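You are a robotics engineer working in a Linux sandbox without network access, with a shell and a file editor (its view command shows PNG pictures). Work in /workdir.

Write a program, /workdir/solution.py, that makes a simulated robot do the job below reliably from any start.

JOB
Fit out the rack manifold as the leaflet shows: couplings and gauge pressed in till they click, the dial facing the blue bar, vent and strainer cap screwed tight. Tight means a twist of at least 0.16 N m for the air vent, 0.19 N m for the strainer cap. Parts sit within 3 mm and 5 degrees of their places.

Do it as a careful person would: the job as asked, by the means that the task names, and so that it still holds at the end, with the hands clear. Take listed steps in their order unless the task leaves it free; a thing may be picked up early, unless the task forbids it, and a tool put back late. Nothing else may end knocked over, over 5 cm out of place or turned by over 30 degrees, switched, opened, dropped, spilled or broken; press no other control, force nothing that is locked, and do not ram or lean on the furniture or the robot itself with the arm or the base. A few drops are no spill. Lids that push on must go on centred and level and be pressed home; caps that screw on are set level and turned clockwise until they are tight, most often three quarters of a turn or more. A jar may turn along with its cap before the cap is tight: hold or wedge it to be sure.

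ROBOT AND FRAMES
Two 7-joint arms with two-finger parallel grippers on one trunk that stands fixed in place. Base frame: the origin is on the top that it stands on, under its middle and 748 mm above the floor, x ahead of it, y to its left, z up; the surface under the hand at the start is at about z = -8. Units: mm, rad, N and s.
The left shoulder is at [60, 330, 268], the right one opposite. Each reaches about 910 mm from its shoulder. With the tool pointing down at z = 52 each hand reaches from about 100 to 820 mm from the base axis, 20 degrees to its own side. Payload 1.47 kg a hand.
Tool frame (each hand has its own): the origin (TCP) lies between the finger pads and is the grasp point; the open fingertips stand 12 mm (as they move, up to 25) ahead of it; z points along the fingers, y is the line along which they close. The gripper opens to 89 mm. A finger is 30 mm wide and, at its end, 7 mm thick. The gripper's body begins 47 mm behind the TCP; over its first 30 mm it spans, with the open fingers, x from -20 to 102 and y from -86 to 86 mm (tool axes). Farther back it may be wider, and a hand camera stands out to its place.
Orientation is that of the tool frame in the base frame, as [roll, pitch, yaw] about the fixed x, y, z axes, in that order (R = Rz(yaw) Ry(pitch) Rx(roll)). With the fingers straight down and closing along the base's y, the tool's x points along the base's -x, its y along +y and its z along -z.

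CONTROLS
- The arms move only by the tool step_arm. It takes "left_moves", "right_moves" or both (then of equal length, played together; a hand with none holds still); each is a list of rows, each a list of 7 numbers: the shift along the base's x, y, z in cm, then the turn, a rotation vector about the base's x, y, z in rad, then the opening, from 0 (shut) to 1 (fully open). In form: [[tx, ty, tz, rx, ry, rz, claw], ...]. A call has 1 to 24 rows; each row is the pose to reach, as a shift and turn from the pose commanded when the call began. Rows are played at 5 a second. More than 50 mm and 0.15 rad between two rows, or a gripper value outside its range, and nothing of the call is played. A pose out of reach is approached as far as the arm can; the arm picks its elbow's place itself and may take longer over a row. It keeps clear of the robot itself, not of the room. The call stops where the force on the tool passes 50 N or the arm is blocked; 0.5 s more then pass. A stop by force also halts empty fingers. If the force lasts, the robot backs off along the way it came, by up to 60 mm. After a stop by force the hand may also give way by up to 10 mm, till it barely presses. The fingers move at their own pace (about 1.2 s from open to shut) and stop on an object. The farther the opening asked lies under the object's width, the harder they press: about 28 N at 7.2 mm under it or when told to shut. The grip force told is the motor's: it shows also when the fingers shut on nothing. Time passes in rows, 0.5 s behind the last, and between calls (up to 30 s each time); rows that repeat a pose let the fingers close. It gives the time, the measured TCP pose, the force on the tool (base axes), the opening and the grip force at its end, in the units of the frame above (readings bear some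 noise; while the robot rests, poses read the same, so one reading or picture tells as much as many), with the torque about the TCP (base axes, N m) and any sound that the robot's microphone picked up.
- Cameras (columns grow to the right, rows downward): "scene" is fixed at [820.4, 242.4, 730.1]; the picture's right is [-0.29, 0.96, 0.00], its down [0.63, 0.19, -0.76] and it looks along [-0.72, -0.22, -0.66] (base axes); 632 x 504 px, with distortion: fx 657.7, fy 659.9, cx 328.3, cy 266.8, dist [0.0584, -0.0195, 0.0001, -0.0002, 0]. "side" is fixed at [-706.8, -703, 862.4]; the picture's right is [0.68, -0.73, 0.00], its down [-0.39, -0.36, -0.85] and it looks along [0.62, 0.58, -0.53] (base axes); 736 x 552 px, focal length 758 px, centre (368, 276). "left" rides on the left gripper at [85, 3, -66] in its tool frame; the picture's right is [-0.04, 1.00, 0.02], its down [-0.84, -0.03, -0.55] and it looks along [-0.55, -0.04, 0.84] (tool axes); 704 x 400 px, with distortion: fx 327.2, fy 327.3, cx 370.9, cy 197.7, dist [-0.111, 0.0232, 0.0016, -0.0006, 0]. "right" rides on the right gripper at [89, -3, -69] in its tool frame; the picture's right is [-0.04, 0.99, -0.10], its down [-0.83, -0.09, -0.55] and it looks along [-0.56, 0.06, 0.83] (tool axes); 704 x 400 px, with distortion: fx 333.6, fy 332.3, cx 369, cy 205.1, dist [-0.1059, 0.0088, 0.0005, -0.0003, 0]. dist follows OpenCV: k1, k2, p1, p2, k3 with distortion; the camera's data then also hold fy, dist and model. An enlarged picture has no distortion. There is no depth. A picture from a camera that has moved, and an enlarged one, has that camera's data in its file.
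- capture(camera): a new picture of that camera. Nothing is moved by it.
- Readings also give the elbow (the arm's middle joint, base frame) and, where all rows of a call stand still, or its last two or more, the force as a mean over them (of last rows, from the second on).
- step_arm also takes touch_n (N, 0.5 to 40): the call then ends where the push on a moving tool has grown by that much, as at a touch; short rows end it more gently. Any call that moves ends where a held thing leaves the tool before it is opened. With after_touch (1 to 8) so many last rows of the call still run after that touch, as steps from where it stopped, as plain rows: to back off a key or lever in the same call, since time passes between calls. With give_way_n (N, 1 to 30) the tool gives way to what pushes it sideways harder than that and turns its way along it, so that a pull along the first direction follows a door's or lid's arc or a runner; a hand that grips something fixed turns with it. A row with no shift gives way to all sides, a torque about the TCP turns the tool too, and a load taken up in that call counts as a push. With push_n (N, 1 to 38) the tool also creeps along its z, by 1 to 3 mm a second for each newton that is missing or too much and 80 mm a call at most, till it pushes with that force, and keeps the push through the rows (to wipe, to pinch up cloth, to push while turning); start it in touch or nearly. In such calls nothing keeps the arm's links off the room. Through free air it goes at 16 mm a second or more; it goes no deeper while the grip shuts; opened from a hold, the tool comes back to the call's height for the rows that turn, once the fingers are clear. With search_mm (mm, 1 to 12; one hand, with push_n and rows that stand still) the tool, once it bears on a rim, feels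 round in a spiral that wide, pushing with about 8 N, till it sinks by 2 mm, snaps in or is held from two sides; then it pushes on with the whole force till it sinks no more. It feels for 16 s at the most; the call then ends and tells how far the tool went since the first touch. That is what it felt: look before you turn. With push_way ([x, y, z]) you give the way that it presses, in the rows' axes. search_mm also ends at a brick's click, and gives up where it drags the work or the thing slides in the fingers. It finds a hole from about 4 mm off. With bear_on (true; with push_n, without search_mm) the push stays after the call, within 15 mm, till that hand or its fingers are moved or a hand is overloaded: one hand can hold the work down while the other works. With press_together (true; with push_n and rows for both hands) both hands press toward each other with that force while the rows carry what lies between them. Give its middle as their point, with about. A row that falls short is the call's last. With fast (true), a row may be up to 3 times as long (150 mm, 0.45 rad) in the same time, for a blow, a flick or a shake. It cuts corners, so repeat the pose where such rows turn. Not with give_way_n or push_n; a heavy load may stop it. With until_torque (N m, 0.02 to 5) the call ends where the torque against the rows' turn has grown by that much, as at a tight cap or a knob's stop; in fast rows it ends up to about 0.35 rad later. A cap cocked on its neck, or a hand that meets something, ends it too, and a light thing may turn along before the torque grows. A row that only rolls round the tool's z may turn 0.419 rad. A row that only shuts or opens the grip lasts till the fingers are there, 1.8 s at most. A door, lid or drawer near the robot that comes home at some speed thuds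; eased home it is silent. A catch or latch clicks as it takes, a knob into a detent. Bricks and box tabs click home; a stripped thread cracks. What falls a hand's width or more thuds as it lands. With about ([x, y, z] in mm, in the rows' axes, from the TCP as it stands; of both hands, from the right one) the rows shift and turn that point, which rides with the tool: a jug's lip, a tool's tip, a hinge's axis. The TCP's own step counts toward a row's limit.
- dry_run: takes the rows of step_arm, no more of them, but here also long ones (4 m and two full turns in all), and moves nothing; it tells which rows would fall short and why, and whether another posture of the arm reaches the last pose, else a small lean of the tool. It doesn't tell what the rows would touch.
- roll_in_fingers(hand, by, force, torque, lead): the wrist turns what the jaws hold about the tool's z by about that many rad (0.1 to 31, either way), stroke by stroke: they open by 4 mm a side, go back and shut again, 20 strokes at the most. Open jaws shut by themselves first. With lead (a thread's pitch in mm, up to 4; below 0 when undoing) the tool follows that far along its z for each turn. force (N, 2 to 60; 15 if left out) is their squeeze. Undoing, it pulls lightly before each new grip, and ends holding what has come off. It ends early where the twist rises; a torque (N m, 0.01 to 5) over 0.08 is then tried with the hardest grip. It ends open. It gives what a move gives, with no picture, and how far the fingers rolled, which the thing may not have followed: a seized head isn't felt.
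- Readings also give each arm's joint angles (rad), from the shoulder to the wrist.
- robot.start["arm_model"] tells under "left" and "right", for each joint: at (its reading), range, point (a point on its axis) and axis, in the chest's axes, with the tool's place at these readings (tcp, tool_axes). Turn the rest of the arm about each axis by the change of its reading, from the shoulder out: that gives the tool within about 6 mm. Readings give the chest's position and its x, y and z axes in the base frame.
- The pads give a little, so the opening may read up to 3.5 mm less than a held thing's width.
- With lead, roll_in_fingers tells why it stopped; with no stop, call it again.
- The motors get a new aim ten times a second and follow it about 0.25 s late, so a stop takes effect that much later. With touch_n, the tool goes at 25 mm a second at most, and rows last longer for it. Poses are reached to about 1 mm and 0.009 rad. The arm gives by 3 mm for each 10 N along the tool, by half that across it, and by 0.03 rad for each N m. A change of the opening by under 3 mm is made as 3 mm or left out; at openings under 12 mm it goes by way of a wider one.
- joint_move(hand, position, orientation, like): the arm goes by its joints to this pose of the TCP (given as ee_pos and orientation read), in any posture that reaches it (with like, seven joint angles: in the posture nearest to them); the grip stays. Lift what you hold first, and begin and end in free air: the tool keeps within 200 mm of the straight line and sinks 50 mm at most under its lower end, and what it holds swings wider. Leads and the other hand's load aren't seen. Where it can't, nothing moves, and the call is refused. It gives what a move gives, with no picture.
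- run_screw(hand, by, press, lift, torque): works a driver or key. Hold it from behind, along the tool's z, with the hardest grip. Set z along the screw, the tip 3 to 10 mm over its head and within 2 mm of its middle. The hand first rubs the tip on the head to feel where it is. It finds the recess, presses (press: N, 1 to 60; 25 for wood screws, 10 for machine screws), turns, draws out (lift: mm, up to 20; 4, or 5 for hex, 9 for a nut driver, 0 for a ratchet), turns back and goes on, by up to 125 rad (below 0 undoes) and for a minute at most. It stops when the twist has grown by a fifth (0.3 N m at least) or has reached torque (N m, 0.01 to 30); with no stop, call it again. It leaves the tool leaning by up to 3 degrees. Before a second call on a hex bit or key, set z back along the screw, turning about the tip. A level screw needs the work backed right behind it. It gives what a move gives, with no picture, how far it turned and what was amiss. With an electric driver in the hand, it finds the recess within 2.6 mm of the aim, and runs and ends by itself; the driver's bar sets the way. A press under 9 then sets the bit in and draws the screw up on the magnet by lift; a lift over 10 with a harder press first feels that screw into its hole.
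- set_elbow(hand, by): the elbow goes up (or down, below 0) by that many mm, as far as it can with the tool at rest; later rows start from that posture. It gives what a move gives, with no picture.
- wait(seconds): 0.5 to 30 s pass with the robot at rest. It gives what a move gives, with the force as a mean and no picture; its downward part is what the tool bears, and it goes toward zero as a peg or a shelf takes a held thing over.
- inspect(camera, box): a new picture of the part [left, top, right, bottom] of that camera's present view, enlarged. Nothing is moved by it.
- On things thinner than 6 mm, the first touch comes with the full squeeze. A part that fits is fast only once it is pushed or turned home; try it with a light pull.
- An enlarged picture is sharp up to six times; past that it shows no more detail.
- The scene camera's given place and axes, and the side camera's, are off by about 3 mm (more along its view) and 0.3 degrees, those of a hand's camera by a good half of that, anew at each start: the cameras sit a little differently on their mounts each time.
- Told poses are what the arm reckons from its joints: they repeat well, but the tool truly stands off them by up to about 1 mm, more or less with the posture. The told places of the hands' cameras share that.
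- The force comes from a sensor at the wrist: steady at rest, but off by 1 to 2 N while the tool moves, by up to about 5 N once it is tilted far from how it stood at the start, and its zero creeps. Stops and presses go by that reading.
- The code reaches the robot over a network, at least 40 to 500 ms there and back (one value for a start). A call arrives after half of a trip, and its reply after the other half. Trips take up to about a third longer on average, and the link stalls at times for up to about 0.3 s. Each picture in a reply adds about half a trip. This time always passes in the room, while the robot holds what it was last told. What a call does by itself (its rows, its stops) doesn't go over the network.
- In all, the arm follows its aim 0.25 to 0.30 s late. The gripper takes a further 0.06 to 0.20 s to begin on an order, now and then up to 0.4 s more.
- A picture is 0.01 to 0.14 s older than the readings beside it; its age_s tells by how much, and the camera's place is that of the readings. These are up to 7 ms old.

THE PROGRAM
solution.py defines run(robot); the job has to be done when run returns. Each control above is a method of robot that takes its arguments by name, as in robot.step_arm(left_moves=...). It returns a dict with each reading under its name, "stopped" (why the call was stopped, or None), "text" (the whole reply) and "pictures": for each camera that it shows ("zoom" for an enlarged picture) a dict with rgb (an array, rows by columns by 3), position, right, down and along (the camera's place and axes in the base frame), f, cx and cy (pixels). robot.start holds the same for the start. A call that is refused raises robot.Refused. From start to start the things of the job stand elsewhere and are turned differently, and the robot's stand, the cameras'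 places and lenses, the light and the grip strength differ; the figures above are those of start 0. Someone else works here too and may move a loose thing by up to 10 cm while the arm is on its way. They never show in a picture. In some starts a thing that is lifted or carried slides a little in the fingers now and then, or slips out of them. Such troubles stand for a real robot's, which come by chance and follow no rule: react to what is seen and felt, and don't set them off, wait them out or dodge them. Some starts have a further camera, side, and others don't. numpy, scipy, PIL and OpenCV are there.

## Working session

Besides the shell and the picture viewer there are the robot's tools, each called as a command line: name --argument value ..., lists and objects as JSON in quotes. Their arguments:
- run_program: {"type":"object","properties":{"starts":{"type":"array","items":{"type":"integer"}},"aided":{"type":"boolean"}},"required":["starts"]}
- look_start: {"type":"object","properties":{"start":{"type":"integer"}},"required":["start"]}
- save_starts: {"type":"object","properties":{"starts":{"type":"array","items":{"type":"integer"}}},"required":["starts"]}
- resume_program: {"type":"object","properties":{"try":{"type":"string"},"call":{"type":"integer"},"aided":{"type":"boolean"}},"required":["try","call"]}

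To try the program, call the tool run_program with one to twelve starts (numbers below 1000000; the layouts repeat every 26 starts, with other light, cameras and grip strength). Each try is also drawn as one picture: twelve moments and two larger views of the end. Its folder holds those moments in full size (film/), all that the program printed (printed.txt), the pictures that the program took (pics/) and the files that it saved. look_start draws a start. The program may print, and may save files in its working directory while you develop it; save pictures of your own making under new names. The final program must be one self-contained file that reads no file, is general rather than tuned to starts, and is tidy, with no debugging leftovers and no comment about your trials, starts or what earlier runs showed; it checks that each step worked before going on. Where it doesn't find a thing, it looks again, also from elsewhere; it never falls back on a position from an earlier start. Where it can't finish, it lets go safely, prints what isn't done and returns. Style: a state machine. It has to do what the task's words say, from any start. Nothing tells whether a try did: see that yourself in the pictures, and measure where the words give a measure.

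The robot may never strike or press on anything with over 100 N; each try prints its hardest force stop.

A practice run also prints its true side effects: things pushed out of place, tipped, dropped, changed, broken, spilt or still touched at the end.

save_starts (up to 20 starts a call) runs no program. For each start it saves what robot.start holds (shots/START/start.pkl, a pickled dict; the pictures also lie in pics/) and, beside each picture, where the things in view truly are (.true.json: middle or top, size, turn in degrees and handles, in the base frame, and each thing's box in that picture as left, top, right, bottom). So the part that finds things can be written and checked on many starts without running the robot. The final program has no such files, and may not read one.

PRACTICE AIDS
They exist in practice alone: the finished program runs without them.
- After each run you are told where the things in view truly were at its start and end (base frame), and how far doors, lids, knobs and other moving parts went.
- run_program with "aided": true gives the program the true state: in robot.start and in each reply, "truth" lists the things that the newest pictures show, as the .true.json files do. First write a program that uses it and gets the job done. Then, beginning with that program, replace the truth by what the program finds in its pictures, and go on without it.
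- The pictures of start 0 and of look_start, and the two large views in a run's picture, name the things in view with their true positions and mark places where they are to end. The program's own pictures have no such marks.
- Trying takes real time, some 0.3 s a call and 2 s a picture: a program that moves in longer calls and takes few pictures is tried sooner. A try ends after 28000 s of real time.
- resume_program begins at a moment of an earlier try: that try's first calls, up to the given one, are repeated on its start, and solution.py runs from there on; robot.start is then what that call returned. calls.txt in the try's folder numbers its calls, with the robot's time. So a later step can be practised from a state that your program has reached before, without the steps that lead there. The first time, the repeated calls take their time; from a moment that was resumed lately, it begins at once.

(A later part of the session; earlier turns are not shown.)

```bash
cd /workdir && cat src/70_room.py src/75_grips.py
```

```text
# ----------------------------------------------------------------------------
# What is known of the room
# ----------------------------------------------------------------------------
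MAP_PITCH = 4.0
TALLEST_THING = 295.0
TALLEST_STRAY = 150.0


class Room:
    """The bench with the manifold, the parts and whatever else stands on it."""

    def __init__(self, rig):
        self.stand = stand_solids(rig.arms.values())
        self.plates = foot_plates(rig.arms.values())
        self.bench = -7.0
        self.manifold = None
        self.leaflet = []
        self.loose = []
        self.carried = []
        self.in_ports = {}
        self.cells = lattice([-400, -1100], [1100, 1100], MAP_PITCH, self.bench)
        self.bare = np.zeros(self.cells.shape[:2], bool)
        self.unknown = [Box(np.eye(4), [260, -2000, -50], [2000, 2000, TALLEST_THING]),
                        Box(np.eye(4), [-2000, -2000, -50], [2000, 2000, TALLEST_STRAY])]

    def set_manifold(self, manifold):
        self.manifold = manifold
        self.cells[..., 2] = self.bench = manifold.pose[2, 3]

    def coloured_fixtures(self):
        return ([(solid, "any") for solid in self.stand + self.leaflet]
                + (self.manifold.coloured_solids() if self.manifold else []))

    def fixtures(self):
        return [solid for solid, _ in self.coloured_fixtures()]

    def cover(self, view, without=None):
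        fitted = [item for part in self.in_ports.values() if part is not without for item in part.coloured_solids(2)]
        return Cover(view, self.coloured_fixtures() + fitted + [(plate, "dark") for plate in self.plates], self.bench)

    def things(self, without=None):
        """All that stands on the bench."""
        parts = [part for part in (*self.loose, *self.in_ports.values()) if part is not without]
        return self.fixtures() + self.unknown + [solid for part in parts for solid in part.solids(1.0)]

    def solids(self, without=None):
        """All that a hand has to keep clear of."""
        return self.things(without) + [Box(np.eye(4), [-2000, -2000, -500], [2000, 2000, self.bench])]

    def map_bench(self, view, cover):
        """Marks where a picture shows the bare bench."""
        bright = view.tones()[2] > view.bench_tones[2] - 0.8
        shown = (view.colours["bench"] > 200) & bright & np.isinf(cover.depth)
        self.bare |= view.flat(cv2.erode(shown.astype(np.uint8), disc(1)), self.cells) > 0

    def is_bare(self, places):
        return sample(self.bare * 1.0, (places - self.cells[0, 0])[..., 1::-1] / MAP_PITCH) > 0.5

    def hazard(self, places):
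        """How bad it would be if a part fell from each place: least from low over the bare bench."""
        return 1 + (places[..., 2] / 200) ** 2 + 2 * ~self.is_bare(places)

    def find_leaflet(self):
        """The leaflet leans back from the longest straight edge that ends the bare bench behind the red bar."""
        grid = lattice([-600, 60], [600, 420], MAP_PITCH, 0)
        edges = []
        for angle in np.arange(-0.4, 0.4, 0.02):
            frame = turned(self.manifold.pose, angle * UP)
            bare = self.is_bare(carry(frame, grid))
            blocked = ndimage.uniform_filter1d(bare * 1.0, 25, axis=1, origin=-12) < 0.1
            counts = (bare[:, :-27] & ~bare[:, 2:-25] & blocked[:, 2:-25]).sum(0)
            column = int(counts.argmax())
            edges.append((counts[column], frame, column, ndimage.binary_closing(~bare[:, column + 4], iterations=2)))
        count, frame, column, covered = max(edges, key=lambda edge: edge[0])
        DBG.log("leaflet", count * MAP_PITCH, grid[0, column, 1])  #DBG
        if count * MAP_PITCH > 200:
            runs = ndimage.label(covered)[0]
            ends = grid[runs == np.bincount(runs)[1:].argmax() + 1, 0, 0][[0, -1]]
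            width = min(np.ptp(ends), 480)
            face = frame @ pose_of(turn(-np.radians(30) * EX), [0, grid[0, column, 1], 0])
            self.leaflet = [Box(face, [ends[0] - 6, -3, -60], [ends[1] + 6, 0.4 * width, 0.74 * width + 10])]

    def footprint(self, solids, spare):
        """The cells that lie under or near the solids."""
        marked = np.zeros(self.bare.shape, np.uint8)
        for solid in solids:
            low, high = ((solid.centre + side * solid.extent - self.cells[0, 0]) / MAP_PITCH for side in (-1, 1))
            window = tuple(slice(max(int(low[k]), 0), max(int(high[k]) + 2, 0)) for k in (0, 1))
            for height in (0, 10, 30, 55, 95):
                marked[window] |= solid.distance(self.cells[window] + height * UP) < MAP_PITCH / 2
        return cv2.dilate(marked, disc(int(spare / MAP_PITCH))) > 0

    def map_unknown(self):
        """Takes all that is neither known nor seen to be bare for an obstacle; the wider, the taller."""
        unknown = (~self.bare & ~self.footprint(self.fixtures() + self.plates, 24)).astype(np.uint8)
        self.unknown = []
        for radius, height in ((2, 60), (7, TALLEST_STRAY if self.leaflet else TALLEST_THING)):
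            marked = cv2.morphologyEx(unknown, cv2.MORPH_OPEN, disc(radius)) > 0
            self.unknown.append(Heap(marked, self.cells[0, 0], MAP_PITCH, self.bench + height))

    def seated(self, port, angle=0.0):
        """A part as it stands in its port before it is fastened."""
        kind, scale = STEPS[port], self.manifold.scale
        return Part(kind, scale, pose_of(turn(angle * UP), self.manifold.mouth(port) - kind.entry * scale * UP))

    def forget(self, part):
        self.loose, self.carried = ([known for known in parts if known is not part] for parts in (self.loose, self.carried))
        self.in_ports = {port: known for port, known in self.in_ports.items() if known is not part}

    def lacking(self, kind):
        """How many parts of a kind are not accounted for."""
        known = [*self.loose, *self.in_ports.values(), *self.carried]
        return list(STEPS.values()).count(kind) - sum(part.kind is kind for part in known)

    def note_parts(self, sights, wanted=None):
        """Brings the list of loose parts up to date with pictures, each a view and its cover.

        Gives the parts that they show. Parts of the kind `wanted` are looked for even if none is lacking.
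        """
        fixtures = self.fixtures()
        matches = {part: support(part, sights)[1] for part in self.loose}
        self.loose = [part for part, match in matches.items() if match is None or match > 0.3]
        kinds = [kind for kind in dict.fromkeys(STEPS.values()) if kind is wanted or self.lacking(kind) > 0]
        candidates = []
        for view, cover in sights:
            guesses = [part for part in self.loose if view.shows(part.centre)]
            guesses += [guess for kind in kinds for guess in spot_parts(view, cover, kind, self.manifold.scale, self.bench)
                        if norm(guess.centre - self.manifold.pose[:3, 3]) < 700]
            for guess in guesses:
                part = confirm_part(view, cover, guess, fixtures)
                gain, match = support(part, sights) if part else (0, 0)
                if gain > 0 and (match is None or match > 0.5):
                    likely = guess in self.loose or part.rest == part.kind.rests[0]
                    candidates.append((gain * (1 if likely else 0.75), part))
        shown = []
        for _, part in sorted(candidates, key=lambda candidate: -candidate[0]):
            sight = (part.centre - sights[0][0].eye)[None]
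            hidden = len(sights) == 1 and any(np.isfinite(solid.hit(sights[0][0].eye, sight)[0])
                                              for better in shown for solid in better.solids())
            if hidden or any(part.collides_with(better) for better in shown):
                continue
            same = [known for known in self.loose if known not in shown and (
                norm(known.centre - part.centre) < 32 if known.kind is part.kind else known.collides_with(part))]
            if same or self.lacking(part.kind) > 0:
                known = min(same, key=lambda known: norm(known.centre - part.centre), default=part)
                changed = known.kind is not part.kind or norm(known.at(0) - part.at(0)) > 5 + 2 * part.doubt
                if changed or part.doubt < 1.3 * known.doubt:
                    known.kind, known.pose, known.doubt = part.kind, part.pose, part.doubt
                known.marks = part.marks  #DBG
                self.loose += [] if same else [part]
                shown.append(known)
        self.bare |= self.footprint([solid for part in shown for solid in part.solids()], 16)
        return shown

    def take_in(self, views, wanted=None):
        """Learns from pictures of the same moment. Gives the loose parts that they show."""
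        sights = [(view, self.cover(view)) for view in views]
        shown = self.note_parts(sights, wanted)
        for sight in sights:
            self.map_bench(*sight)
        self.map_unknown()
        return shown
# ----------------------------------------------------------------------------
# Choice of grips, hands and resting places
# ----------------------------------------------------------------------------
BENCH_GAP = 1.5  # between the fingers and the bench, in a grip on a lying part
LEAST_SPARE = 8.0  # by which the jaws are opened wider than a part
LIFT = 70.0
NO_WAY_ON = 30.0  # the cost of a resting place from which no hand can take a part to its port


@dataclass
class Grip:
    hold: np.ndarray  # the tool's pose in the part's frame
    width: float
    cost: float
    way_out: np.ndarray = None  # in the part's frame; straight up if there is none

    def lowest(self, axis, spare=0.0):
        """How far the fingertips come down along an axis of the part's frame."""
        corners = [(x, side * ((self.width + spare) / 2 + 7), tip_reach(self.width))
                   for x in (-PAD_HALF_WIDTH, PAD_HALF_WIDTH) for side in (-1, 1)]
        return (carry(self.hold, corners) @ axis).min()

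    @property
    def leaves_foot_free(self):
        return self.hold[2, 2] < 0.1 and self.lowest(UP) > 6


def pinches(part):
    """Where a lying part can be pinched: the point, the closing line, the width, and a cost."""
    kind, found = part.kind, []
    for rank, (along, width) in enumerate(kind.side_grips):
        rolls = (0,) if kind.head else (0, -0.22, 0.22)
        found += [(along * UP, turn(roll * UP) @ EY, width, 0.25 * rank + 3 * abs(roll)) for roll in rolls]
    if kind.head:
        ways = [(kind.head[0], turn(angle * EX) @ EY, 2 * kind.head[1]) for angle in (-0.5, -0.25, 0.25, 0.5)]
        found += [(along * UP, line, width, 0.3 + abs(line[2])) for along, line, width in ways]
    else:
        found += [(kind.length / 2 * UP + aside * EY, UP, kind.length, 1 + abs(aside) / 10) for aside in (0, -5, 5, -9, 9)]
    return [(point * part.scale, line, width * part.scale, cost) for point, line, width, cost in found]


def side_grips(part):
    """Grips on a lying part, as deep as the bench allows, with the pinch in the middle of the pads' low end."""
    grips = []
    for point, line, width, cost in pinches(part):
        down, across = unit(line * line[0] - EX), unit(np.cross(EX, line))
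        for lean in np.radians([0, 20, -20, 35, -35, 45, -45, 55, -55, 64, -64]):
            way = np.cos(lean) * down + np.sin(lean) * across
            for side in (-1, 1):
                grip = Grip(pose_of(axes_from(way, np.cross(side * line, way)), point), width,
                            cost + 0.2 * abs(lean) + 2 * max(abs(lean) - 1, 0))
                depth = (part.kind.girth * part.scale - BENCH_GAP + grip.lowest(EX, 12)) / -down[0]
                corner = tip_reach(width) * way + depth * down
                edge = np.cos(lean) * across - np.sin(lean) * down
                cuts = [corner + end * PAD_HALF_WIDTH * edge for end in (-1, 1)]
                cuts = [cut - (way if cut @ down > 0 else edge) * (cut @ down) / ((way if cut @ down > 0 else edge) @ down)
                        for cut in cuts]
                grip.hold[:3, 3] += depth * down - np.mean(cuts, 0)
                if norm(cuts[1] - cuts[0]) > 2 * abs(point[1]) + 7:
                    grips.append(grip)
    return grips


def top_grip(part, angle, lean=0.0, shallow=False):
    """A grip on a standing part from above; the more it leans, the nearer to the pads' low corner."""
    low, width = np.multiply(part.kind.top_grip, part.scale)
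    low = max(low, part.scale * part.kind.length - 7) if shallow else low
    axes = turn(angle * UP) @ turn(lean * EY) @ axes_from(-UP, EX)
    aside = np.clip(50 * lean, -10, 10)
    height = low + (PAD_HALF_WIDTH - abs(aside)) * abs(np.sin(lean)) * (not shallow)
    return Grip(pose_of(axes, height * UP - axes @ [aside, 0, tip_reach(width)]), width, 2.5 * abs(lean) + 2 * shallow)


def top_angles(part):
    return around(2) + np.pi / 2 if part.kind.head else around(16)


def grips_on(part):
    """The grips on a part as it rests, the cheapest first."""
    if part.rest == "lying":
        grips = side_grips(part)
    else:
        grips = [top_grip(part, angle, lean, shallow) for angle in top_angles(part)
                 for lean in (0, -0.2, 0.2, -0.5, 0.5, -0.8, 0.8)
                 for shallow in (False, True)[:2 if part.kind in (RED, BLUE) else 1]]
    return sorted(grips, key=lambda grip: grip.cost)


def varied_grips(part, pinch, numbers):
    """Holds around a pinch, their ways out and their costs: one for each row of eight numbers from -1 to 1."""
    (point, line, width), up = pinch, part.pose[2, :3]
    roll, skew, lean, slant, side, *place = numbers.T[..., None]
    down = unit(line * (line @ up) - up)
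    rolls = 0 if part.kind.head else 0.5 if part.rest == "lying" else np.pi
    frames = turn(rolls * roll * UP) @ turn(0.4 * skew * down) @ axes_from(down, np.cross(line, down))
    holds = np.tile(np.eye(4), (len(numbers), 1, 1))
    holds[:, :3, :3] = frames @ turn(1.3 * lean * EY) @ turn(np.pi * (side > 0) * UP)
    on_pad = np.hstack(place) * [12, 2.5, 5.5] + [0, 0, tip_reach(width) - 9]
    holds[:, :3, 3] = point - (holds[:, :3, :3] @ on_pad[..., None])[..., 0]
    costs = 2 + 2 * np.abs(frames[:, :, 1] @ up) + 0.5 * (lean ** 2 + skew ** 2 + place[0] ** 2 + place[2])[:, 0]
    return holds, -(frames @ turn(np.abs(slant) * lean * EY))[:, :, 2], costs


@dataclass
class Approach:
    """A pose of a hand, and the posture from which it comes straight down onto it."""
    hand: str
    pose: np.ndarray
    posture: np.ndarray
    lift: np.ndarray  # the shift from the pose to where the hand is in that posture
    opening: float
    cost: float
    index: int  # of the pose among those that were offered
    grip: Grip = None

    @property
    def above(self):
        return shifted(self.pose, self.lift)

    @property
    def way_up(self):
        """The hand's shift for each mm that it rises."""
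        return self.lift / self.lift[2]


@dataclass
class Plan:
    part: Part
    pick: Approach
    port: str  # None where the part is first to be put down elsewhere
    cost: float


def cheapest(options):
    return min(filter(None, options), key=lambda option: option.cost, default=None)


class Tactics:
    def __init__(self, rig, room, failed=(), leeway=0.0):
        self.rig, self.room, self.failed, self.leeway = rig, room, list(failed), leeway

    def planner(self, hand, opening, without=None, loaded=False):
        return Planner(self.rig, hand, self.room.solids(without), opening, hazard=self.room.hazard if loaded else None,
                       other_parked=True, leeway=self.leeway)

    def approaches(self, hand, poses, opening, without, costs=0.0, lifts=LIFT * UP, enough=np.inf, loaded_at=None):
        """The best approach to each of the poses that the hand can reach, the cheapest first.

        For a hand that comes with a load, `loaded_at` is the posture that it comes from.
        """
        poses = np.reshape(poses, (-1, 4, 4))
        planner = self.planner(hand, opening, without, loaded_at is not None)
        gaps = Planner(self.rig, hand, self.room.things(without), opening).tool_gap(poses, 12.0)
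        gaps = np.minimum(gaps, planner.column_gap(poses))
        lifts = np.broadcast_to(lifts, (len(poses), 3))
        costs = costs + 2 * ramp(gaps, 4, 0) + ramp(gaps, 12, 0)
        for failed in self.failed:
            alike = (norm((poses - failed.pose)[:, :3, 3]) < 12) & (norm(turn_between(poses, failed.pose)) < 0.3)
            costs = costs + 2.0 * alike * (failed.hand == hand)
        untried = [k for k in np.argsort(costs) if gaps[k] > 0]
        found = {}
        while untried and len(found) < enough:
            batch, untried = np.array(untried[:32]), untried[32:]
            index, postures, cost = planner.reach(poses[batch], lifts[batch], loaded_at)
            index, cost = batch[index], cost + costs[batch[index]]
            for row in np.argsort(cost):
                k = index[row]
                found.setdefault(k, Approach(hand, poses[k], postures[row], lifts[k], opening, cost[row], k))
        return sorted(found.values(), key=lambda approach: approach.cost)

    def picks(self, part, grips, hands=HANDS):
        """Some good approaches that take a part by one of the grips, the cheapest first."""
        found = {}
        for hand in hands:
            for width in {grip.width for grip in grips}:
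                alike = [grip for grip in grips if grip.width == width]
                poses = [part.pose @ grip.hold for grip in alike]
                lifts = [LIFT * (UP if grip.way_out is None else part.pose[:3, :3] @ grip.way_out) for grip in alike]
                for spare, cost in ((17, 0.0), (LEAST_SPARE, 1.2)):
                    costs = [grip.cost + cost for grip in alike]
                    for approach in self.approaches(hand, poses, width + spare, part, costs, lifts, enough=6):
                        approach.grip = alike[approach.index]
                        key = hand, width, approach.index
                        found[key] = cheapest([found.get(key), approach])
        return sorted(found.values(), key=lambda pick: pick.cost)

    def odd_grips(self, part):
        """Grips on a part that is hemmed in, found by trial. They are good enough to take it to a freer place."""
        kind, grips, chance = part.kind, [], np.random.default_rng(len(self.failed))
        places = [(along, EY, width) for along, width in kind.side_grips]
        places += [(kind.length / 2, UP, kind.length)] if part.rest == "lying" and not kind.head else []
        for along, line, width in places:
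            pinch = along * part.scale * UP, line, width * part.scale
            planner = self.planner(HANDS[0], pinch[2] + LEAST_SPARE)
            numbers = chance.uniform(-1, 1, (500, 8))
            for spread in (0.3, 0.2, 0.1, 0.05, 0):
                holds, ways, costs = varied_grips(part, pinch, numbers)
                poses = np.repeat(holds[:, None], 4, 1)
                poses[:, :, :3, 3] += ways[:, None] * [[0], [12], [30], [55]]
                poses = part.pose @ poses.reshape(-1, 4, 4)
                gaps = np.minimum(planner.tool_gap(poses, 2.5), planner.column_gap(poses)).reshape(-1, 4).min(1)
                best = np.argsort(costs / 4 - gaps)[:25]
                numbers = np.clip(numbers[best].repeat(8, 0) + chance.normal(0, spread, (200, 8)), -1, 1)
            grips += [Grip(holds[k], pinch[2], costs[k] + 2.5 - gaps[k], ways[k]) for k in best if gaps[k] > 0]
            DBG.log("ODD", along, gaps[best[[0, -1]]])  #DBG
        return grips

    def depth(self, part, grip):
        """How deep a part is led into its port before the hand lets go."""
        return min(part.kind.entry * part.scale, grip.lowest(UP) - 2)

    def insertions(self, hand, part, grip, port, loaded_at=None):
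        """The approaches that set a held part into its port."""
        seat = self.room.manifold.mouth(port) - self.depth(part, grip) * UP
        angles = self.room.manifold.numbers[3] + around(16)
        poses = [pose_of(turn(angle * UP), seat) @ grip.hold for angle in angles]
        return self.approaches(hand, poses, grip.width + 10, part, 0.6 * ramp(grip.hold[2, 2], -0.6, 0), loaded_at=loaded_at)

    def direct(self, part, port):
        """The best plan in which one hand takes the part and sets it into its port; or None."""
        best = None
        grips = [grip for grip in grips_on(part) if grip.leaves_foot_free]
        for hand in HANDS:
            for pick in self.picks(part, grips, [hand])[:8]:
                if not best or pick.cost + 2 < best.cost:
                    insertion = cheapest(self.insertions(hand, part, pick.grip, port, pick.posture))
                    best = cheapest([best, insertion and Plan(part, pick, port, pick.cost + insertion.cost)])
        return best

    def from_above(self, part, grips, opening):
        found = []
        for hand in HANDS:
            found += self.approaches(hand, [part.pose @ grip.hold for grip in grips], opening, part,
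                                     [grip.cost for grip in grips], 50 * UP)
        for approach in found:
            approach.grip = grips[approach.index]
        return sorted(found, key=lambda approach: approach.cost)

    def grasps_in_port(self, part, spare):
        """The approaches of either hand that take a part which stands in its port."""
        grips = [top_grip(part, angle) for angle in top_angles(part)]
        return self.from_above(part, grips, grips[0].width + spare)

    def presses(self, part):
        """The approaches of either hand that set the shut fingertips on a part which stands in its port."""
        place = (part.kind.length * part.scale + tip_reach(0)) * UP
        return self.from_above(part, [Grip(pose_of(axes_from(-UP, level(angle)), place), 0, 0) for angle in top_angles(part)], 0)

    def free_roll(self, approach, part):
        """How far the hand can turn about the vertical from the pose of an approach: clockwise, and the other way."""
        planner = self.planner(approach.hand, approach.opening, part)
        joints = planner.arm.solve(approach.pose[None], approach.posture[None])[0]
        angles = np.arange(0, 6.2, 0.05)
        ranges = []
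        for way in (1, -1):
            postures = joints + way * planner.arm.sense * angles[:, None] * np.eye(7)[6]
            clear = (planner.gap(postures) > 0) & (np.abs(postures[:, 6]) < planner.arm.high[6] - 0.25)
            ranges.append(angles[max(np.argmin(clear) - 1, 0)])
        return ranges

    def turns_in_port(self, part, angle):
        """Approaches, each with the turn (clockwise) that takes a part in its port nearest to `angle`; the best first."""
        options = []
        for approach in self.grasps_in_port(part, 18):
            ahead, back = self.free_roll(approach, part)
            for wanted in (angle, angle - 2 * np.pi * np.sign(angle)):
                possible = np.clip(wanted, -back, ahead)
                options.append((approach.cost + 0.3 * abs(wanted) + 6 * abs(wanted - possible) ** 0.5, approach, possible))
        return [option[1:] for option in sorted(options, key=lambda option: option[0])]

    def free_places(self, part, count=8):
        """Roomy places on the bench within easy reach, well apart from each other."""
        room = self.room
        places = room.cells[::5, ::5][room.bare[::5, ::5]]
        spans = np.array([norm((places - arm.shoulder)[:, :2]) for arm in self.rig.arms.values()])
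        space = clearance(room.things(part) + room.plates, (places + 5 * UP)[:, None], 0.0, 110.0)
        merit = np.where(space > 50, space - 0.15 * np.abs(spans - 450).sum(0), -np.inf)
        found = []
        while len(found) < count and np.isfinite(merit.max()):
            found.append(places[merit.argmax()])
            merit[norm(places - found[-1]) < 90] = -np.inf
        return found

    def rests(self, part, rest):
        """The part as it could be put down at free places, and what it would cost to take it on to its port."""
        port = next(port for port, kind in STEPS.items() if kind is part.kind and port not in self.room.in_ports)
        rests = [resting(part.kind, part.scale, rest, place, angle, part.kind.length / 2)
                 for place in self.free_places(part) for angle in around(8)]
        onward = np.full(len(rests), NO_WAY_ON)
        grips = [top_grip(part, np.pi / 2, lean) for lean in (0, -0.5, 0.5)]
        if rest == "lying":
            grips = [grip for grip in side_grips(part) if grip.hold[2, 2] < -0.5 and grip.hold[0, 0] > 0][:2]
        for hand in HANDS:
            for grip in grips:
                insertions = self.insertions(hand, part, grip, port) if grip.cost + 3 < onward.min() else []
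                poses = [rested.pose @ grip.hold for rested in rests] if insertions else []
                for approach in self.approaches(hand, poses, grip.width + 40, part, grip.cost) if poses else []:
                    span = min(norm(way.posture - approach.posture) * 0.3 + way.cost for way in insertions)
                    way_on = approach.cost + span + norm((approach.pose - insertions[0].pose)[:3, 3]) / 400
                    onward[approach.index] = min(onward[approach.index], way_on)
        return rests, onward

    def put_downs(self, hand, part, grip, loaded_at, rests, onward):
        poses = [rest.pose @ grip.hold for rest in rests]
        return self.approaches(hand, poses, grip.width + 17, part, onward, enough=8, loaded_at=loaded_at)

    def relay(self, part):
        """The best plan in which the part is put down where it is easier to take; or None."""
        picks = self.picks(part, grips_on(part))
        if not picks or picks[0].cost > 6:
            picks += self.picks(part, self.odd_grips(part))
        picks = sorted(picks, key=lambda pick: pick.cost)[:8]
        rests = self.rests(part, part.rest) if picks else None
        best = None
        for pick in picks:
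            if not best or best.cost > NO_WAY_ON:
                down = cheapest(self.put_downs(pick.hand, part, pick.grip, pick.posture, *rests))
                best = cheapest([best, down and Plan(part, pick, None, pick.cost + down.cost)])
        return best

    def plan_for(self, port):
        """The plan that brings a part to a port, or to a better place, or takes another one out of its way; or None."""
        parts = [part for part in self.room.loose if part.kind is STEPS[port]]
        best = cheapest(self.direct(part, port) for part in parts)
        if not best or best.cost > 9:
            best = cheapest([best, *map(self.relay, parts)])
        for leeway in (5, 10):
            best = best or cheapest(map(Tactics(self.rig, self.room, self.failed, leeway).relay, parts))
        spans = {near: min(norm(near.centre - part.centre) for part in parts) for near in self.room.loose}
        for near in sorted(spans, key=spans.get):
            if not best and 0 < spans[near] < 130:
                best = self.relay(near)
        return best

    def will_be_hemmed_in(self, part):
        """Whether a loose part will be much harder to take once the ports before its own are filled."""
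        last = max(index for index, kind in enumerate(STEPS.values()) if kind is part.kind)
        costs = []
        for filled in (list(STEPS)[:last], []):
            room = copy(self.room)
            room.loose, room.in_ports = [part], {port: room.seated(port) for port in filled}
            costs.append(min((pick.cost for pick in Tactics(self.rig, room).picks(part, grips_on(part))), default=np.inf))
            if costs[0] < 4:
                return False
        DBG.log("HEMMED", part.kind.name, part.centre, np.array(costs))  #DBG
        return costs[0] > costs[1] + 1.5
```

```bash
cd /workdir && cat src/80_survey.py src/85_hands.py
```

```text
# ----------------------------------------------------------------------------
# Looking about
# ----------------------------------------------------------------------------
FEWEST_DIAL_MARKS = 0.04


class Scout:
    """Moves the arms, one at a time, and looks with their cameras."""

    def __init__(self, rig, room):
        self.rig, self.room = rig, room

    def park(self, hand):
        posture = park_posture(self.rig.arms[hand])
        place = self.rig.arms[hand].chain(posture[None])[2][0, :3, 3]
        if norm(self.rig.pose(hand)[:3, 3] - place) > 30:
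            Planner(self.rig, hand, self.room.solids()).travel(posture)

    def go(self, hand, posture, pose, load=None):
        """Brings one hand to a pose, with the other arm out of the way."""
        self.park(other(hand))
        hazard = None if load is None else self.room.hazard
        Planner(self.rig, hand, self.room.solids(), load=load, hazard=hazard).travel(posture, pose)

    def look_at(self, target, distance, sights, hands=HANDS, rights=None):
        """A picture of a place, taken from the earliest of the directions `sights` that is easy to reach; or None."""
        rights = [level(angle) for angle in around(8)] if rights is None else rights
        cameras = np.array([pose_of(axes_from(-sight, right), target + distance * unit(sight))
                            for sight in sights for right in rights])
        options = []
        for hand in hands:
            planner = Planner(self.rig, hand, self.room.solids(), other_parked=True)
            poses = cameras @ inverse(self.rig.mounts[hand])
            index, postures, cost = planner.reach(poses)
            cost += 2 * (index // len(rights)) / len(sights)
            options += [(cost[k], hand, postures[k], poses[index[k]]) for k in np.argsort(cost)[:2]]
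        for _, hand, posture, pose in sorted(options, key=lambda option: option[0]):
            try:
                self.go(hand, posture, pose)
            except NoWay:
                continue
            return self.rig.look(hand)
        return None

    def look_down(self, target, distance, hands=HANDS):
        inward = -unit(target * [1, 1, 0])
        return self.look_at(target, distance, [UP + lean * inward for lean in (0, -0.3, 0.3, 0.7)], hands)

    def look_from(self, side, target, distance):
        return self.look_at(target, distance, [UP + lean * level(side) for lean in (0.6, 0.35)])

    def sees(self, part, view):
        """Whether a picture shows a loose part; if so, the part's pose is taken from it."""
        part.doubt = np.inf
        return bool(view) and part in self.room.take_in([view], part.kind)

    def sees_from_elsewhere(self, part):
        """Whether a look from above or from some side shows a loose part."""
        for side in (None, *(self.room.manifold.numbers[3] + around(4))):
            if part not in self.room.loose:
                break
            if self.sees(part, self.look_down(part.centre, 230) if side is None else self.look_from(side, part.centre, 250)):
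                return True
        return False

    def look_for(self, kind, place):
        """Looks for a lacking part, first around a place and then all over the bench. Tells whether it was found."""
        room = self.room
        place, lacking = np.r_[place[:2], room.bench], room.lacking(kind)
        looks = [(place, 330, None), (place, 520, None)]
        looks += [(place, 280, angle) for angle in room.manifold.numbers[3] + around(4)]
        looks += [(room.manifold.at([u, v, 0]), 380, None) for v in (-130, 130) for u in (-420, -140, 140, 420)]
        looks += [(np.array([x, y, room.bench]), 520, None) for y in (-600, 0, 600) for x in (550, 100)]
        for target, distance, side in looks if lacking else ():
            view = self.look_down(target, distance) if side is None else self.look_from(side, target, distance)
            if view and room.take_in([view], kind) and room.lacking(kind) < lacking:
                return True
        return not lacking

    def sees_in_port(self, part, port):
        """Whether a look from above shows a part standing in its port."""
        view = self.look_down(part.centre, 210)
        if not view or (port in PORTS and see_mouth(view, self.room.manifold, port) is not None):
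            return False
        DBG.log("IN PORT", patch_for(view, self.room.cover(view), part, 1.0).judge(part))  #DBG
        return patch_for(view, self.room.cover(view), part, 1.0).judge(part)[1] > 0.4

    def sees_dial_in_front(self, gauge):
        """Whether the dial is on the face that the gauge's x points to, rather than on the other."""
        marks = {}
        for side in (1, -1):
            sights = [turn(aside * UP) @ gauge.pose[:3, 0] * side + rise * UP for rise in (0.8, 1.1, 1.5)
                      for aside in (0, -0.35, 0.35)]
            view = self.look_at(gauge.at(gauge.kind.head[0]), 190, sights)
            if view:
                marks[side] = dial_marks(view, gauge)
                DBG.log("DIAL marks", side, marks[side]); DBG.true_miss(gauge); DBG.note("dial", pose=gauge.pose, side=side)  #DBG
                if marks[side] > 2 * FEWEST_DIAL_MARKS:
                    break
        if not marks:
            raise Setback("no hand gets a look at the dial")
        return marks.get(1, FEWEST_DIAL_MARKS) > marks.get(-1, FEWEST_DIAL_MARKS)

    def first_views(self):
        """Pictures in which the manifold may show: from where the cameras stand, then from all around."""
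        yield from (self.rig.look(camera) for camera in self.rig.lenses)
        for angle, radius in ((-0.5, 380), (0.5, 380), (0, 600), (-1.0, 600), (1.0, 600), (-1.6, 600), (1.6, 600)):
            view = self.look_down(radius * level(angle), 540)
            if view:
                yield view

    def survey(self):
        """Finds the manifold, the leaflet and the parts, and calibrates the cameras on the manifold's ports."""
        rig, room = self.rig, self.room
        views, glimpses, scores = [], {}, {}

        def add(view):
            views.append(view)
            guess, scores[view] = find_manifold(view, room.bench)
            if scores[view] > 7:
                glimpses[view] = guess
            DBG.log("view", view.camera, scores[view], guess and guess.numbers)  #DBG

        def settle():
            best = glimpses[max(glimpses, key=scores.get)]
            agreeing = {view: guess for view, guess in glimpses.items()
                        if norm(guess.mouth("vent") - best.mouth("vent")) < 25}
            manifold, corrections = adjust(room.manifold or best, views, {} if room.manifold else agreeing)
            room.set_manifold(manifold)
            rig.corrections.update(corrections)
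            around_it = manifold.at(lattice([-450, -200], [450, 120], 12, 0)).reshape(-1, 3)
            for camera in corrections:
                rig.bench_tones[camera] = bench_tones([view for view in views if view.camera == camera], around_it)
            for view in views:
                view.bench_tones = rig.bench_tones[view.camera]
            DBG.log("manifold", manifold.numbers * [1, 1, 1, 57.3, 100], {c: k[:3, 3] for c, k in corrections.items()})  #DBG

        for view in self.first_views():
            add(view)
            if len(views) >= len(rig.lenses) and max(scores.values()) > (8.5 if len(glimpses) > 1 else 10.3):
                break
        if not glimpses:
            raise Setback("the manifold was not found")
        rough = glimpses[max(glimpses, key=scores.get)]
        stops = sorted(rough.at([(u, 0, 0) for u in (-370, -125, 125, 370)]), key=lambda stop: stop[1])
        for view in (self.look_down(stop, 540, [HANDS[int(stop[1] < 0)]]) for stop in stops):
            if view:
                add(view)
        settle()
        overviews = [view for view in views if view.camera in HANDS]
        for view in overviews:
            room.map_bench(view, room.cover(view))
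        room.find_leaflet()
        room.map_unknown()

        close = []
        for hand in (views[-1].camera, other(views[-1].camera)):
            for angle, u in zip(rough.numbers[3] + around(4) + np.pi / 4, (-30, 70, -30, 70)):
                out = level(angle)
                view = self.look_at(room.manifold.at([u, 0, 60]), 230, [UP + lean * out for lean in (0.45, 0.2, 0)],
                                    [hand], [np.cross(out, UP)])
                close += [view] if view else []
        views += close
        settle()
        room.take_in(overviews + close)
# ----------------------------------------------------------------------------
# Taking, setting and fastening
# ----------------------------------------------------------------------------
SQUEEZE = 12.0  # how far under a part's width the jaws are told to shut
LIGHT_PUSH = 6.0  # N
HARDEST_PRESS = 42.0  # N
THREAD_PITCH = 1.2
LARGEST_SLIP = 4.5


class Misplaced(Setback):
    """A part is not where it was taken to be."""


@dataclass
class Load:
    hand: str
    part: Part
    grip: Grip
    rest: str  # how the part rested when it was taken
    opening: float  # as it read then


class Handler:
    """The movements near the parts. Each starts above its place, and `withdraw` leads back there."""

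    def __init__(self, rig, room, scout):
        self.rig, self.room, self.scout = rig, room, scout
        self.load = None
        self.approach = None

    def go(self, approach):
        rig, hand = self.rig, approach.hand
        self.approach = approach
        if self.load:
            balls = self.load.part.placed(inverse(self.load.grip.hold)).balls() + [0, 0, 0, 6]
            self.scout.go(hand, approach.posture, approach.above, balls)
            return
        planner = Planner(rig, hand, self.room.solids(), approach.opening)
        if abs(rig.jaws[hand] - approach.opening) > 0.5 and planner.gap(rig.joints(hand)[None])[0] > 3:
            rig.set_jaws(hand, approach.opening)
        self.scout.go(hand, approach.posture, approach.above)
        if abs(rig.opening(hand) - approach.opening) > 2:
            rig.set_jaws(hand, approach.opening)

    def withdraw(self, gently=False):
        """Lifts the hand straight up to where its approach began. Tells whether nothing held it back."""
        approach, self.approach = self.approach, None
        offset = (approach.above - self.rig.aim[approach.hand])[:3, 3]
        if norm(offset - offset[2] * approach.way_up) < 25 and offset[2] > 2:
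            goal = shifted(self.rig.aim[approach.hand], offset[2] * approach.way_up)
            if not gently:
                self.rig.move(approach.hand, goal, step=15)
            elif self.rig.glide(approach.hand, goal, step=2, touch_n=2 * LIGHT_PUSH):
                self.approach = approach
        return not self.approach

    def come_near(self, hand, goal, height, way_up=UP):
        """Comes down through what should be free air to `height` above a pose."""
        for stage, step in ((height + 12, 5), (height, 3)):
            for _ in range(3):
                before = self.rig.height(hand)
                if not self.rig.lower(hand, goal, stage * way_up, step):
                    break
                if before - self.rig.height(hand) < 2.5:
                    raise Misplaced(f"the {hand} hand met something on its way down")
                step = 1.5

    def feel_for(self, hand, goal, beyond):
        """Goes gently down to `beyond` under a pose. Gives the height above it of the first touch; or None."""
        zero = self.rig.force(hand)
        if not self.rig.lower(hand, goal, -beyond * UP, 1.0):
            return None
        return self.rig.height(hand) - goal[2, 3] + 0.1 * (self.rig.force(hand) - zero)[2]

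    def shut_on(self, hand, width):
        self.rig.set_jaws(hand, width - SQUEEZE)
        if not width - 5 < self.rig.opening(hand) < width + 3:
            raise Misplaced(f"the {hand} jaws read {self.rig.opening(hand):.0f} mm instead of {width:.0f} mm")

    def note_load(self, hand, part, grip):
        self.load = Load(hand, part, grip, part.rest, self.rig.opening(hand))
        self.room.forget(part)
        self.room.carried.append(part)

    def held_part(self):
        """The held part, placed where the hand has it now."""
        self.load.part.pose = self.rig.pose(self.load.hand) @ inverse(self.load.grip.hold)
        return self.load.part

    def forget_load(self):
        self.room.forget(self.held_part())
        self.load = None

    def holds(self):
        """Whether the jaws still bear on something."""
        return self.rig.opening(self.load.hand) > self.rig.jaws[self.load.hand] + 2.5

    def check_load(self):
        """Makes sure, by the jaws and by the hand's camera, that the load sits as it should."""
        hand, part = self.load.hand, self.held_part()
        if abs(self.rig.opening(hand) - self.load.opening) > 3:
            raise Setback(f"the {part.kind.name} has slipped")
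        view = self.rig.look(hand)
        slip, match = slip_seen(view, self.room.cover(view), part, self.rig.pose(hand))
        DBG.held(self, "slip %.1f match %.2f" % (slip, match))  #DBG
        if abs(slip) > LARGEST_SLIP:
            raise Setback(f"the {part.kind.name} sits {abs(slip):.0f} mm off in the fingers")

    def take(self, part, approach, exactly):
        """Shuts the jaws on a loose part. To take a lying one exactly, the fingertips first feel for the bench."""
        rig, hand, grip = self.rig, approach.hand, approach.grip
        goal = part.pose @ grip.hold
        rig.move(hand, shifted(goal, approach.lift))
        if exactly and part.rest == "lying":
            spare = part.centre[2] - self.room.bench + Grip(grip.hold, rig.opening(hand), 0).lowest(EX)
            self.come_near(hand, goal, 4 - spare)
            error = self.feel_for(hand, shifted(goal, -spare * UP), 4.0)
            DBG.log("BENCH error", error)  #DBG
            rig.lower(hand, goal, (error or 0) * UP, 2)
        else:
            self.come_near(hand, goal, 0, approach.way_up)
        self.shut_on(hand, grip.width)
        DBG.log("TAKE miss", carry(inverse(goal), rig.pose(hand)[:3, 3]), "width", rig.opening(hand), grip.width)  #DBG
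        self.note_load(hand, part, grip)

    def let_go(self):
        hand, opening = self.load.hand, self.rig.opening(self.load.hand)
        self.forget_load()
        self.rig.set_jaws(hand, opening + 3)
        self.rig.set_jaws(hand, max(opening + 7, self.approach.opening))

    def put_down(self, approach):
        hand = approach.hand
        for height, step in ((25, 5), (4, 2), (-4, 1)):
            self.rig.lower(hand, approach.pose, height * UP, step)
        self.let_go()

    def set_down_here(self):
        """Lowers the load till it touches whatever is under it, and lets go."""
        rig, hand = self.rig, self.load.hand
        self.forget_load()
        with suppress(Setback):
            rig.glide(hand, shifted(rig.aim[hand], (self.room.bench - rig.height(hand)) * UP), 4, touch_n=TOUCH)
        rig.set_jaws(hand, rig.opening(hand) + 10)
        rig.rise(hand, LIFT)

    def sink(self, hand, goal, zero, push):
        """Lets the held part sink as far as a push takes it. Gives how far the hand stays above `goal`."""
        rig = self.rig
        for _ in range(8):
            rig.bear(hand, push, zero, self.held_part().at(0))
            short, borne = rig.height(hand) - goal[2, 3], (rig.force(hand) - zero)[2]
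            DBG.log("SINK", short, rig.force(hand) - zero, (rig.pose(hand) - goal)[:2, 3])  #DBG
            if short < -4 or borne > push - 1.5:
                break
            if short > 8 and borne < TOUCH:
                rig.glide(hand, shifted(rig.aim[hand], -short * UP), 1.5, touch_n=TOUCH)
        if not self.holds():
            raise Setback(f"the {self.load.part.kind.name} has slipped")
        return short

    def push_home(self, hand, zero, contact, pushes):
        """Bears down ever harder, till a click is heard."""
        for push in pushes:
            if not self.rig.clicked:
                self.rig.bear(hand, push, zero, contact)
                DBG.log("PUSH", push, self.rig.height(hand), self.rig.force(hand) - zero, self.rig.clicked)  #DBG
        self.rig.bear(hand, 15, zero, contact)
        self.rig.bear(hand, TOUCH, zero, contact)

    def stays_in(self, hand, zero, contact):
        """Tries what the jaws hold with a light pull."""
        start = self.rig.aim[hand]
        self.rig.bear(hand, -LIGHT_PUSH, zero, contact)
        pull = (zero - self.rig.force(hand))[2]
        DBG.log("PULL", pull)  #DBG
        self.rig.glide(hand, start, step=2.5, rest=2)
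        return pull > 0.4 * LIGHT_PUSH

    def set_in(self, approach, depth):
        """Leads the held part `depth` mm into the port under it. Tells whether it could also be clicked home."""
        rig, hand, goal, part = self.rig, approach.hand, approach.pose, self.load.part
        kind = part.kind
        self.come_near(hand, goal, depth + 8)
        self.check_load()
        zero, rig.clicked = rig.force(hand), False
        short = self.feel_for(hand, goal, 3.0)
        DBG.log("SET", kind.name, "depth", depth, "short", short, (rig.pose(hand) - goal)[:3, 3])  #DBG
        for reach in (4, 7) if kind.twist else (0, 4, 7):
            felt = reach and "sank" in rig.search(hand, reach, 8)
            for push in kind.entry_pushes:
                short = self.sink(hand, goal, zero, push)
                if short < 1:
                    break
            DBG.log("ENTERED", reach, felt, short)  #DBG
            if short < (7 if felt else 1.2 if kind.twist else max(0.4 * depth, 3)):
                break
        else:
            raise Setback(f"the {kind.name} does not go into its port")
        foot = self.held_part().at(0)
        if kind in (RED, BLUE) and self.load.grip.lowest(UP) > (kind.entry + kind.travel) * part.scale + 5:
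            self.push_home(hand, zero, foot, (14, 18, 22, 25, 26))
        home = rig.clicked and self.stays_in(hand, zero, foot)
        rig.bear(hand, 1.0, zero, foot)
        return home

    def press(self, part, approach):
        """Presses a part down with the shut fingers till it clicks. Gives how far its top is then above home."""
        rig, hand = self.rig, approach.hand
        travel = part.kind.travel * part.scale
        self.come_near(hand, approach.pose, part.kind.entry + 2)
        zero = rig.force(hand)
        high = self.feel_for(hand, approach.pose, travel + 3)
        DBG.log("PRESS", part.kind.name, "high", high)  #DBG
        if high is None or high > 0.75 * part.kind.entry:
            raise Misplaced(f"the {part.kind.name} does not stand in its port")
        self.push_home(hand, zero, part.at(part.kind.length), (*np.arange(10, HARDEST_PRESS, 4), *[HARDEST_PRESS] * 3))
        DBG.log("PRESSED", rig.height(hand) - approach.pose[2, 3] + travel)  #DBG
        return rig.height(hand) - approach.pose[2, 3] + travel

    def grasp_in_port(self, part, approach):
        """Shuts the jaws on a part in its port, centred on it. Gives the force that reads as none."""
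        rig, hand = self.rig, approach.hand
        self.come_near(hand, approach.pose, 0)
        zero = rig.force(hand)
        self.shut_on(hand, approach.grip.width)
        rig.bear(hand, 2.0, zero, part.centre)
        return zero

    def roll(self, hand, angle, pace=0.3, sink=0.0, **options):
        """Turns the hand about its own axis, clockwise as seen from behind. Gives how far it got, and if it was stopped."""
        rig = self.rig
        start, before = rig.aim[hand], rig.pose(hand)
        shares = np.linspace(0, 1, int(abs(angle) / pace) + 2)[1:]
        poses = [start @ pose_of(turn(share * angle * UP), share * sink * UP) for share in shares]
        stopped = rig.follow(hand, poses + poses[-1:] * 2, **options)
        return angle / 2 + wrap(heading((inverse(before) @ rig.pose(hand))[:3, 0]) - angle / 2), stopped

    def tighten(self, hand, twist, slack, room_to_turn):
        """Turns on in small steps till the torque is well over `twist`. Gives how far it turned and the torque."""
        angle = torque = 0.0
        for _ in range(12):
            step = np.clip(1.6 * twist - torque, 0.03, 0.08)
            if torque > 1.5 * twist or angle + step > room_to_turn:
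                break
            self.roll(hand, step, 0.02)
            angle, torque = angle + step, self.rig.torque(hand)[2] - slack
            DBG.log("TIGHTEN", angle, torque)  #DBG
        return angle, torque

    def screw(self, part, approach, ahead, back):
        """Screws a part in, by strokes that keep within the given angles, till it takes its twist."""
        rig, hand, kind = self.rig, approach.hand, part.kind
        slack = rig.torque(hand)[2]
        zero = self.grasp_in_port(part, approach)
        angle = total = 0.0
        while total < 3.5 * np.pi * kind.travel / THREAD_PITCH:
            if ahead - angle < min(0.8, (ahead + back) / 2):
                rig.set_jaws(hand, approach.opening)
                angle += self.roll(hand, -back - angle, 0.4)[0]
                slack = rig.torque(hand)[2]
                self.shut_on(hand, approach.grip.width)
            if norm(rig.force(hand) - zero) > LIGHT_PUSH:
                rig.bear(hand, 2.0, zero, part.centre)
            stroke = ahead - angle
            gone, stopped = self.roll(hand, stroke, 0.2, stroke * THREAD_PITCH / (2 * np.pi), until_torque=0.6 * kind.twist)
            DBG.log("STROKE", gone, total + gone, rig.force(hand) - zero, rig.torque(hand)[2] - slack)  #DBG
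            more, torque = self.tighten(hand, kind.twist, slack, stroke - gone) if stopped else (0, 0)
            angle, total = angle + gone + more, total + max(gone + more, 0.3)
            if torque > 1.2 * kind.twist:
                DBG.log("SCREWED", total)  #DBG
                rig.set_jaws(hand, approach.opening)
                return
        raise Misplaced(f"the {kind.name} turns without getting tight")
```

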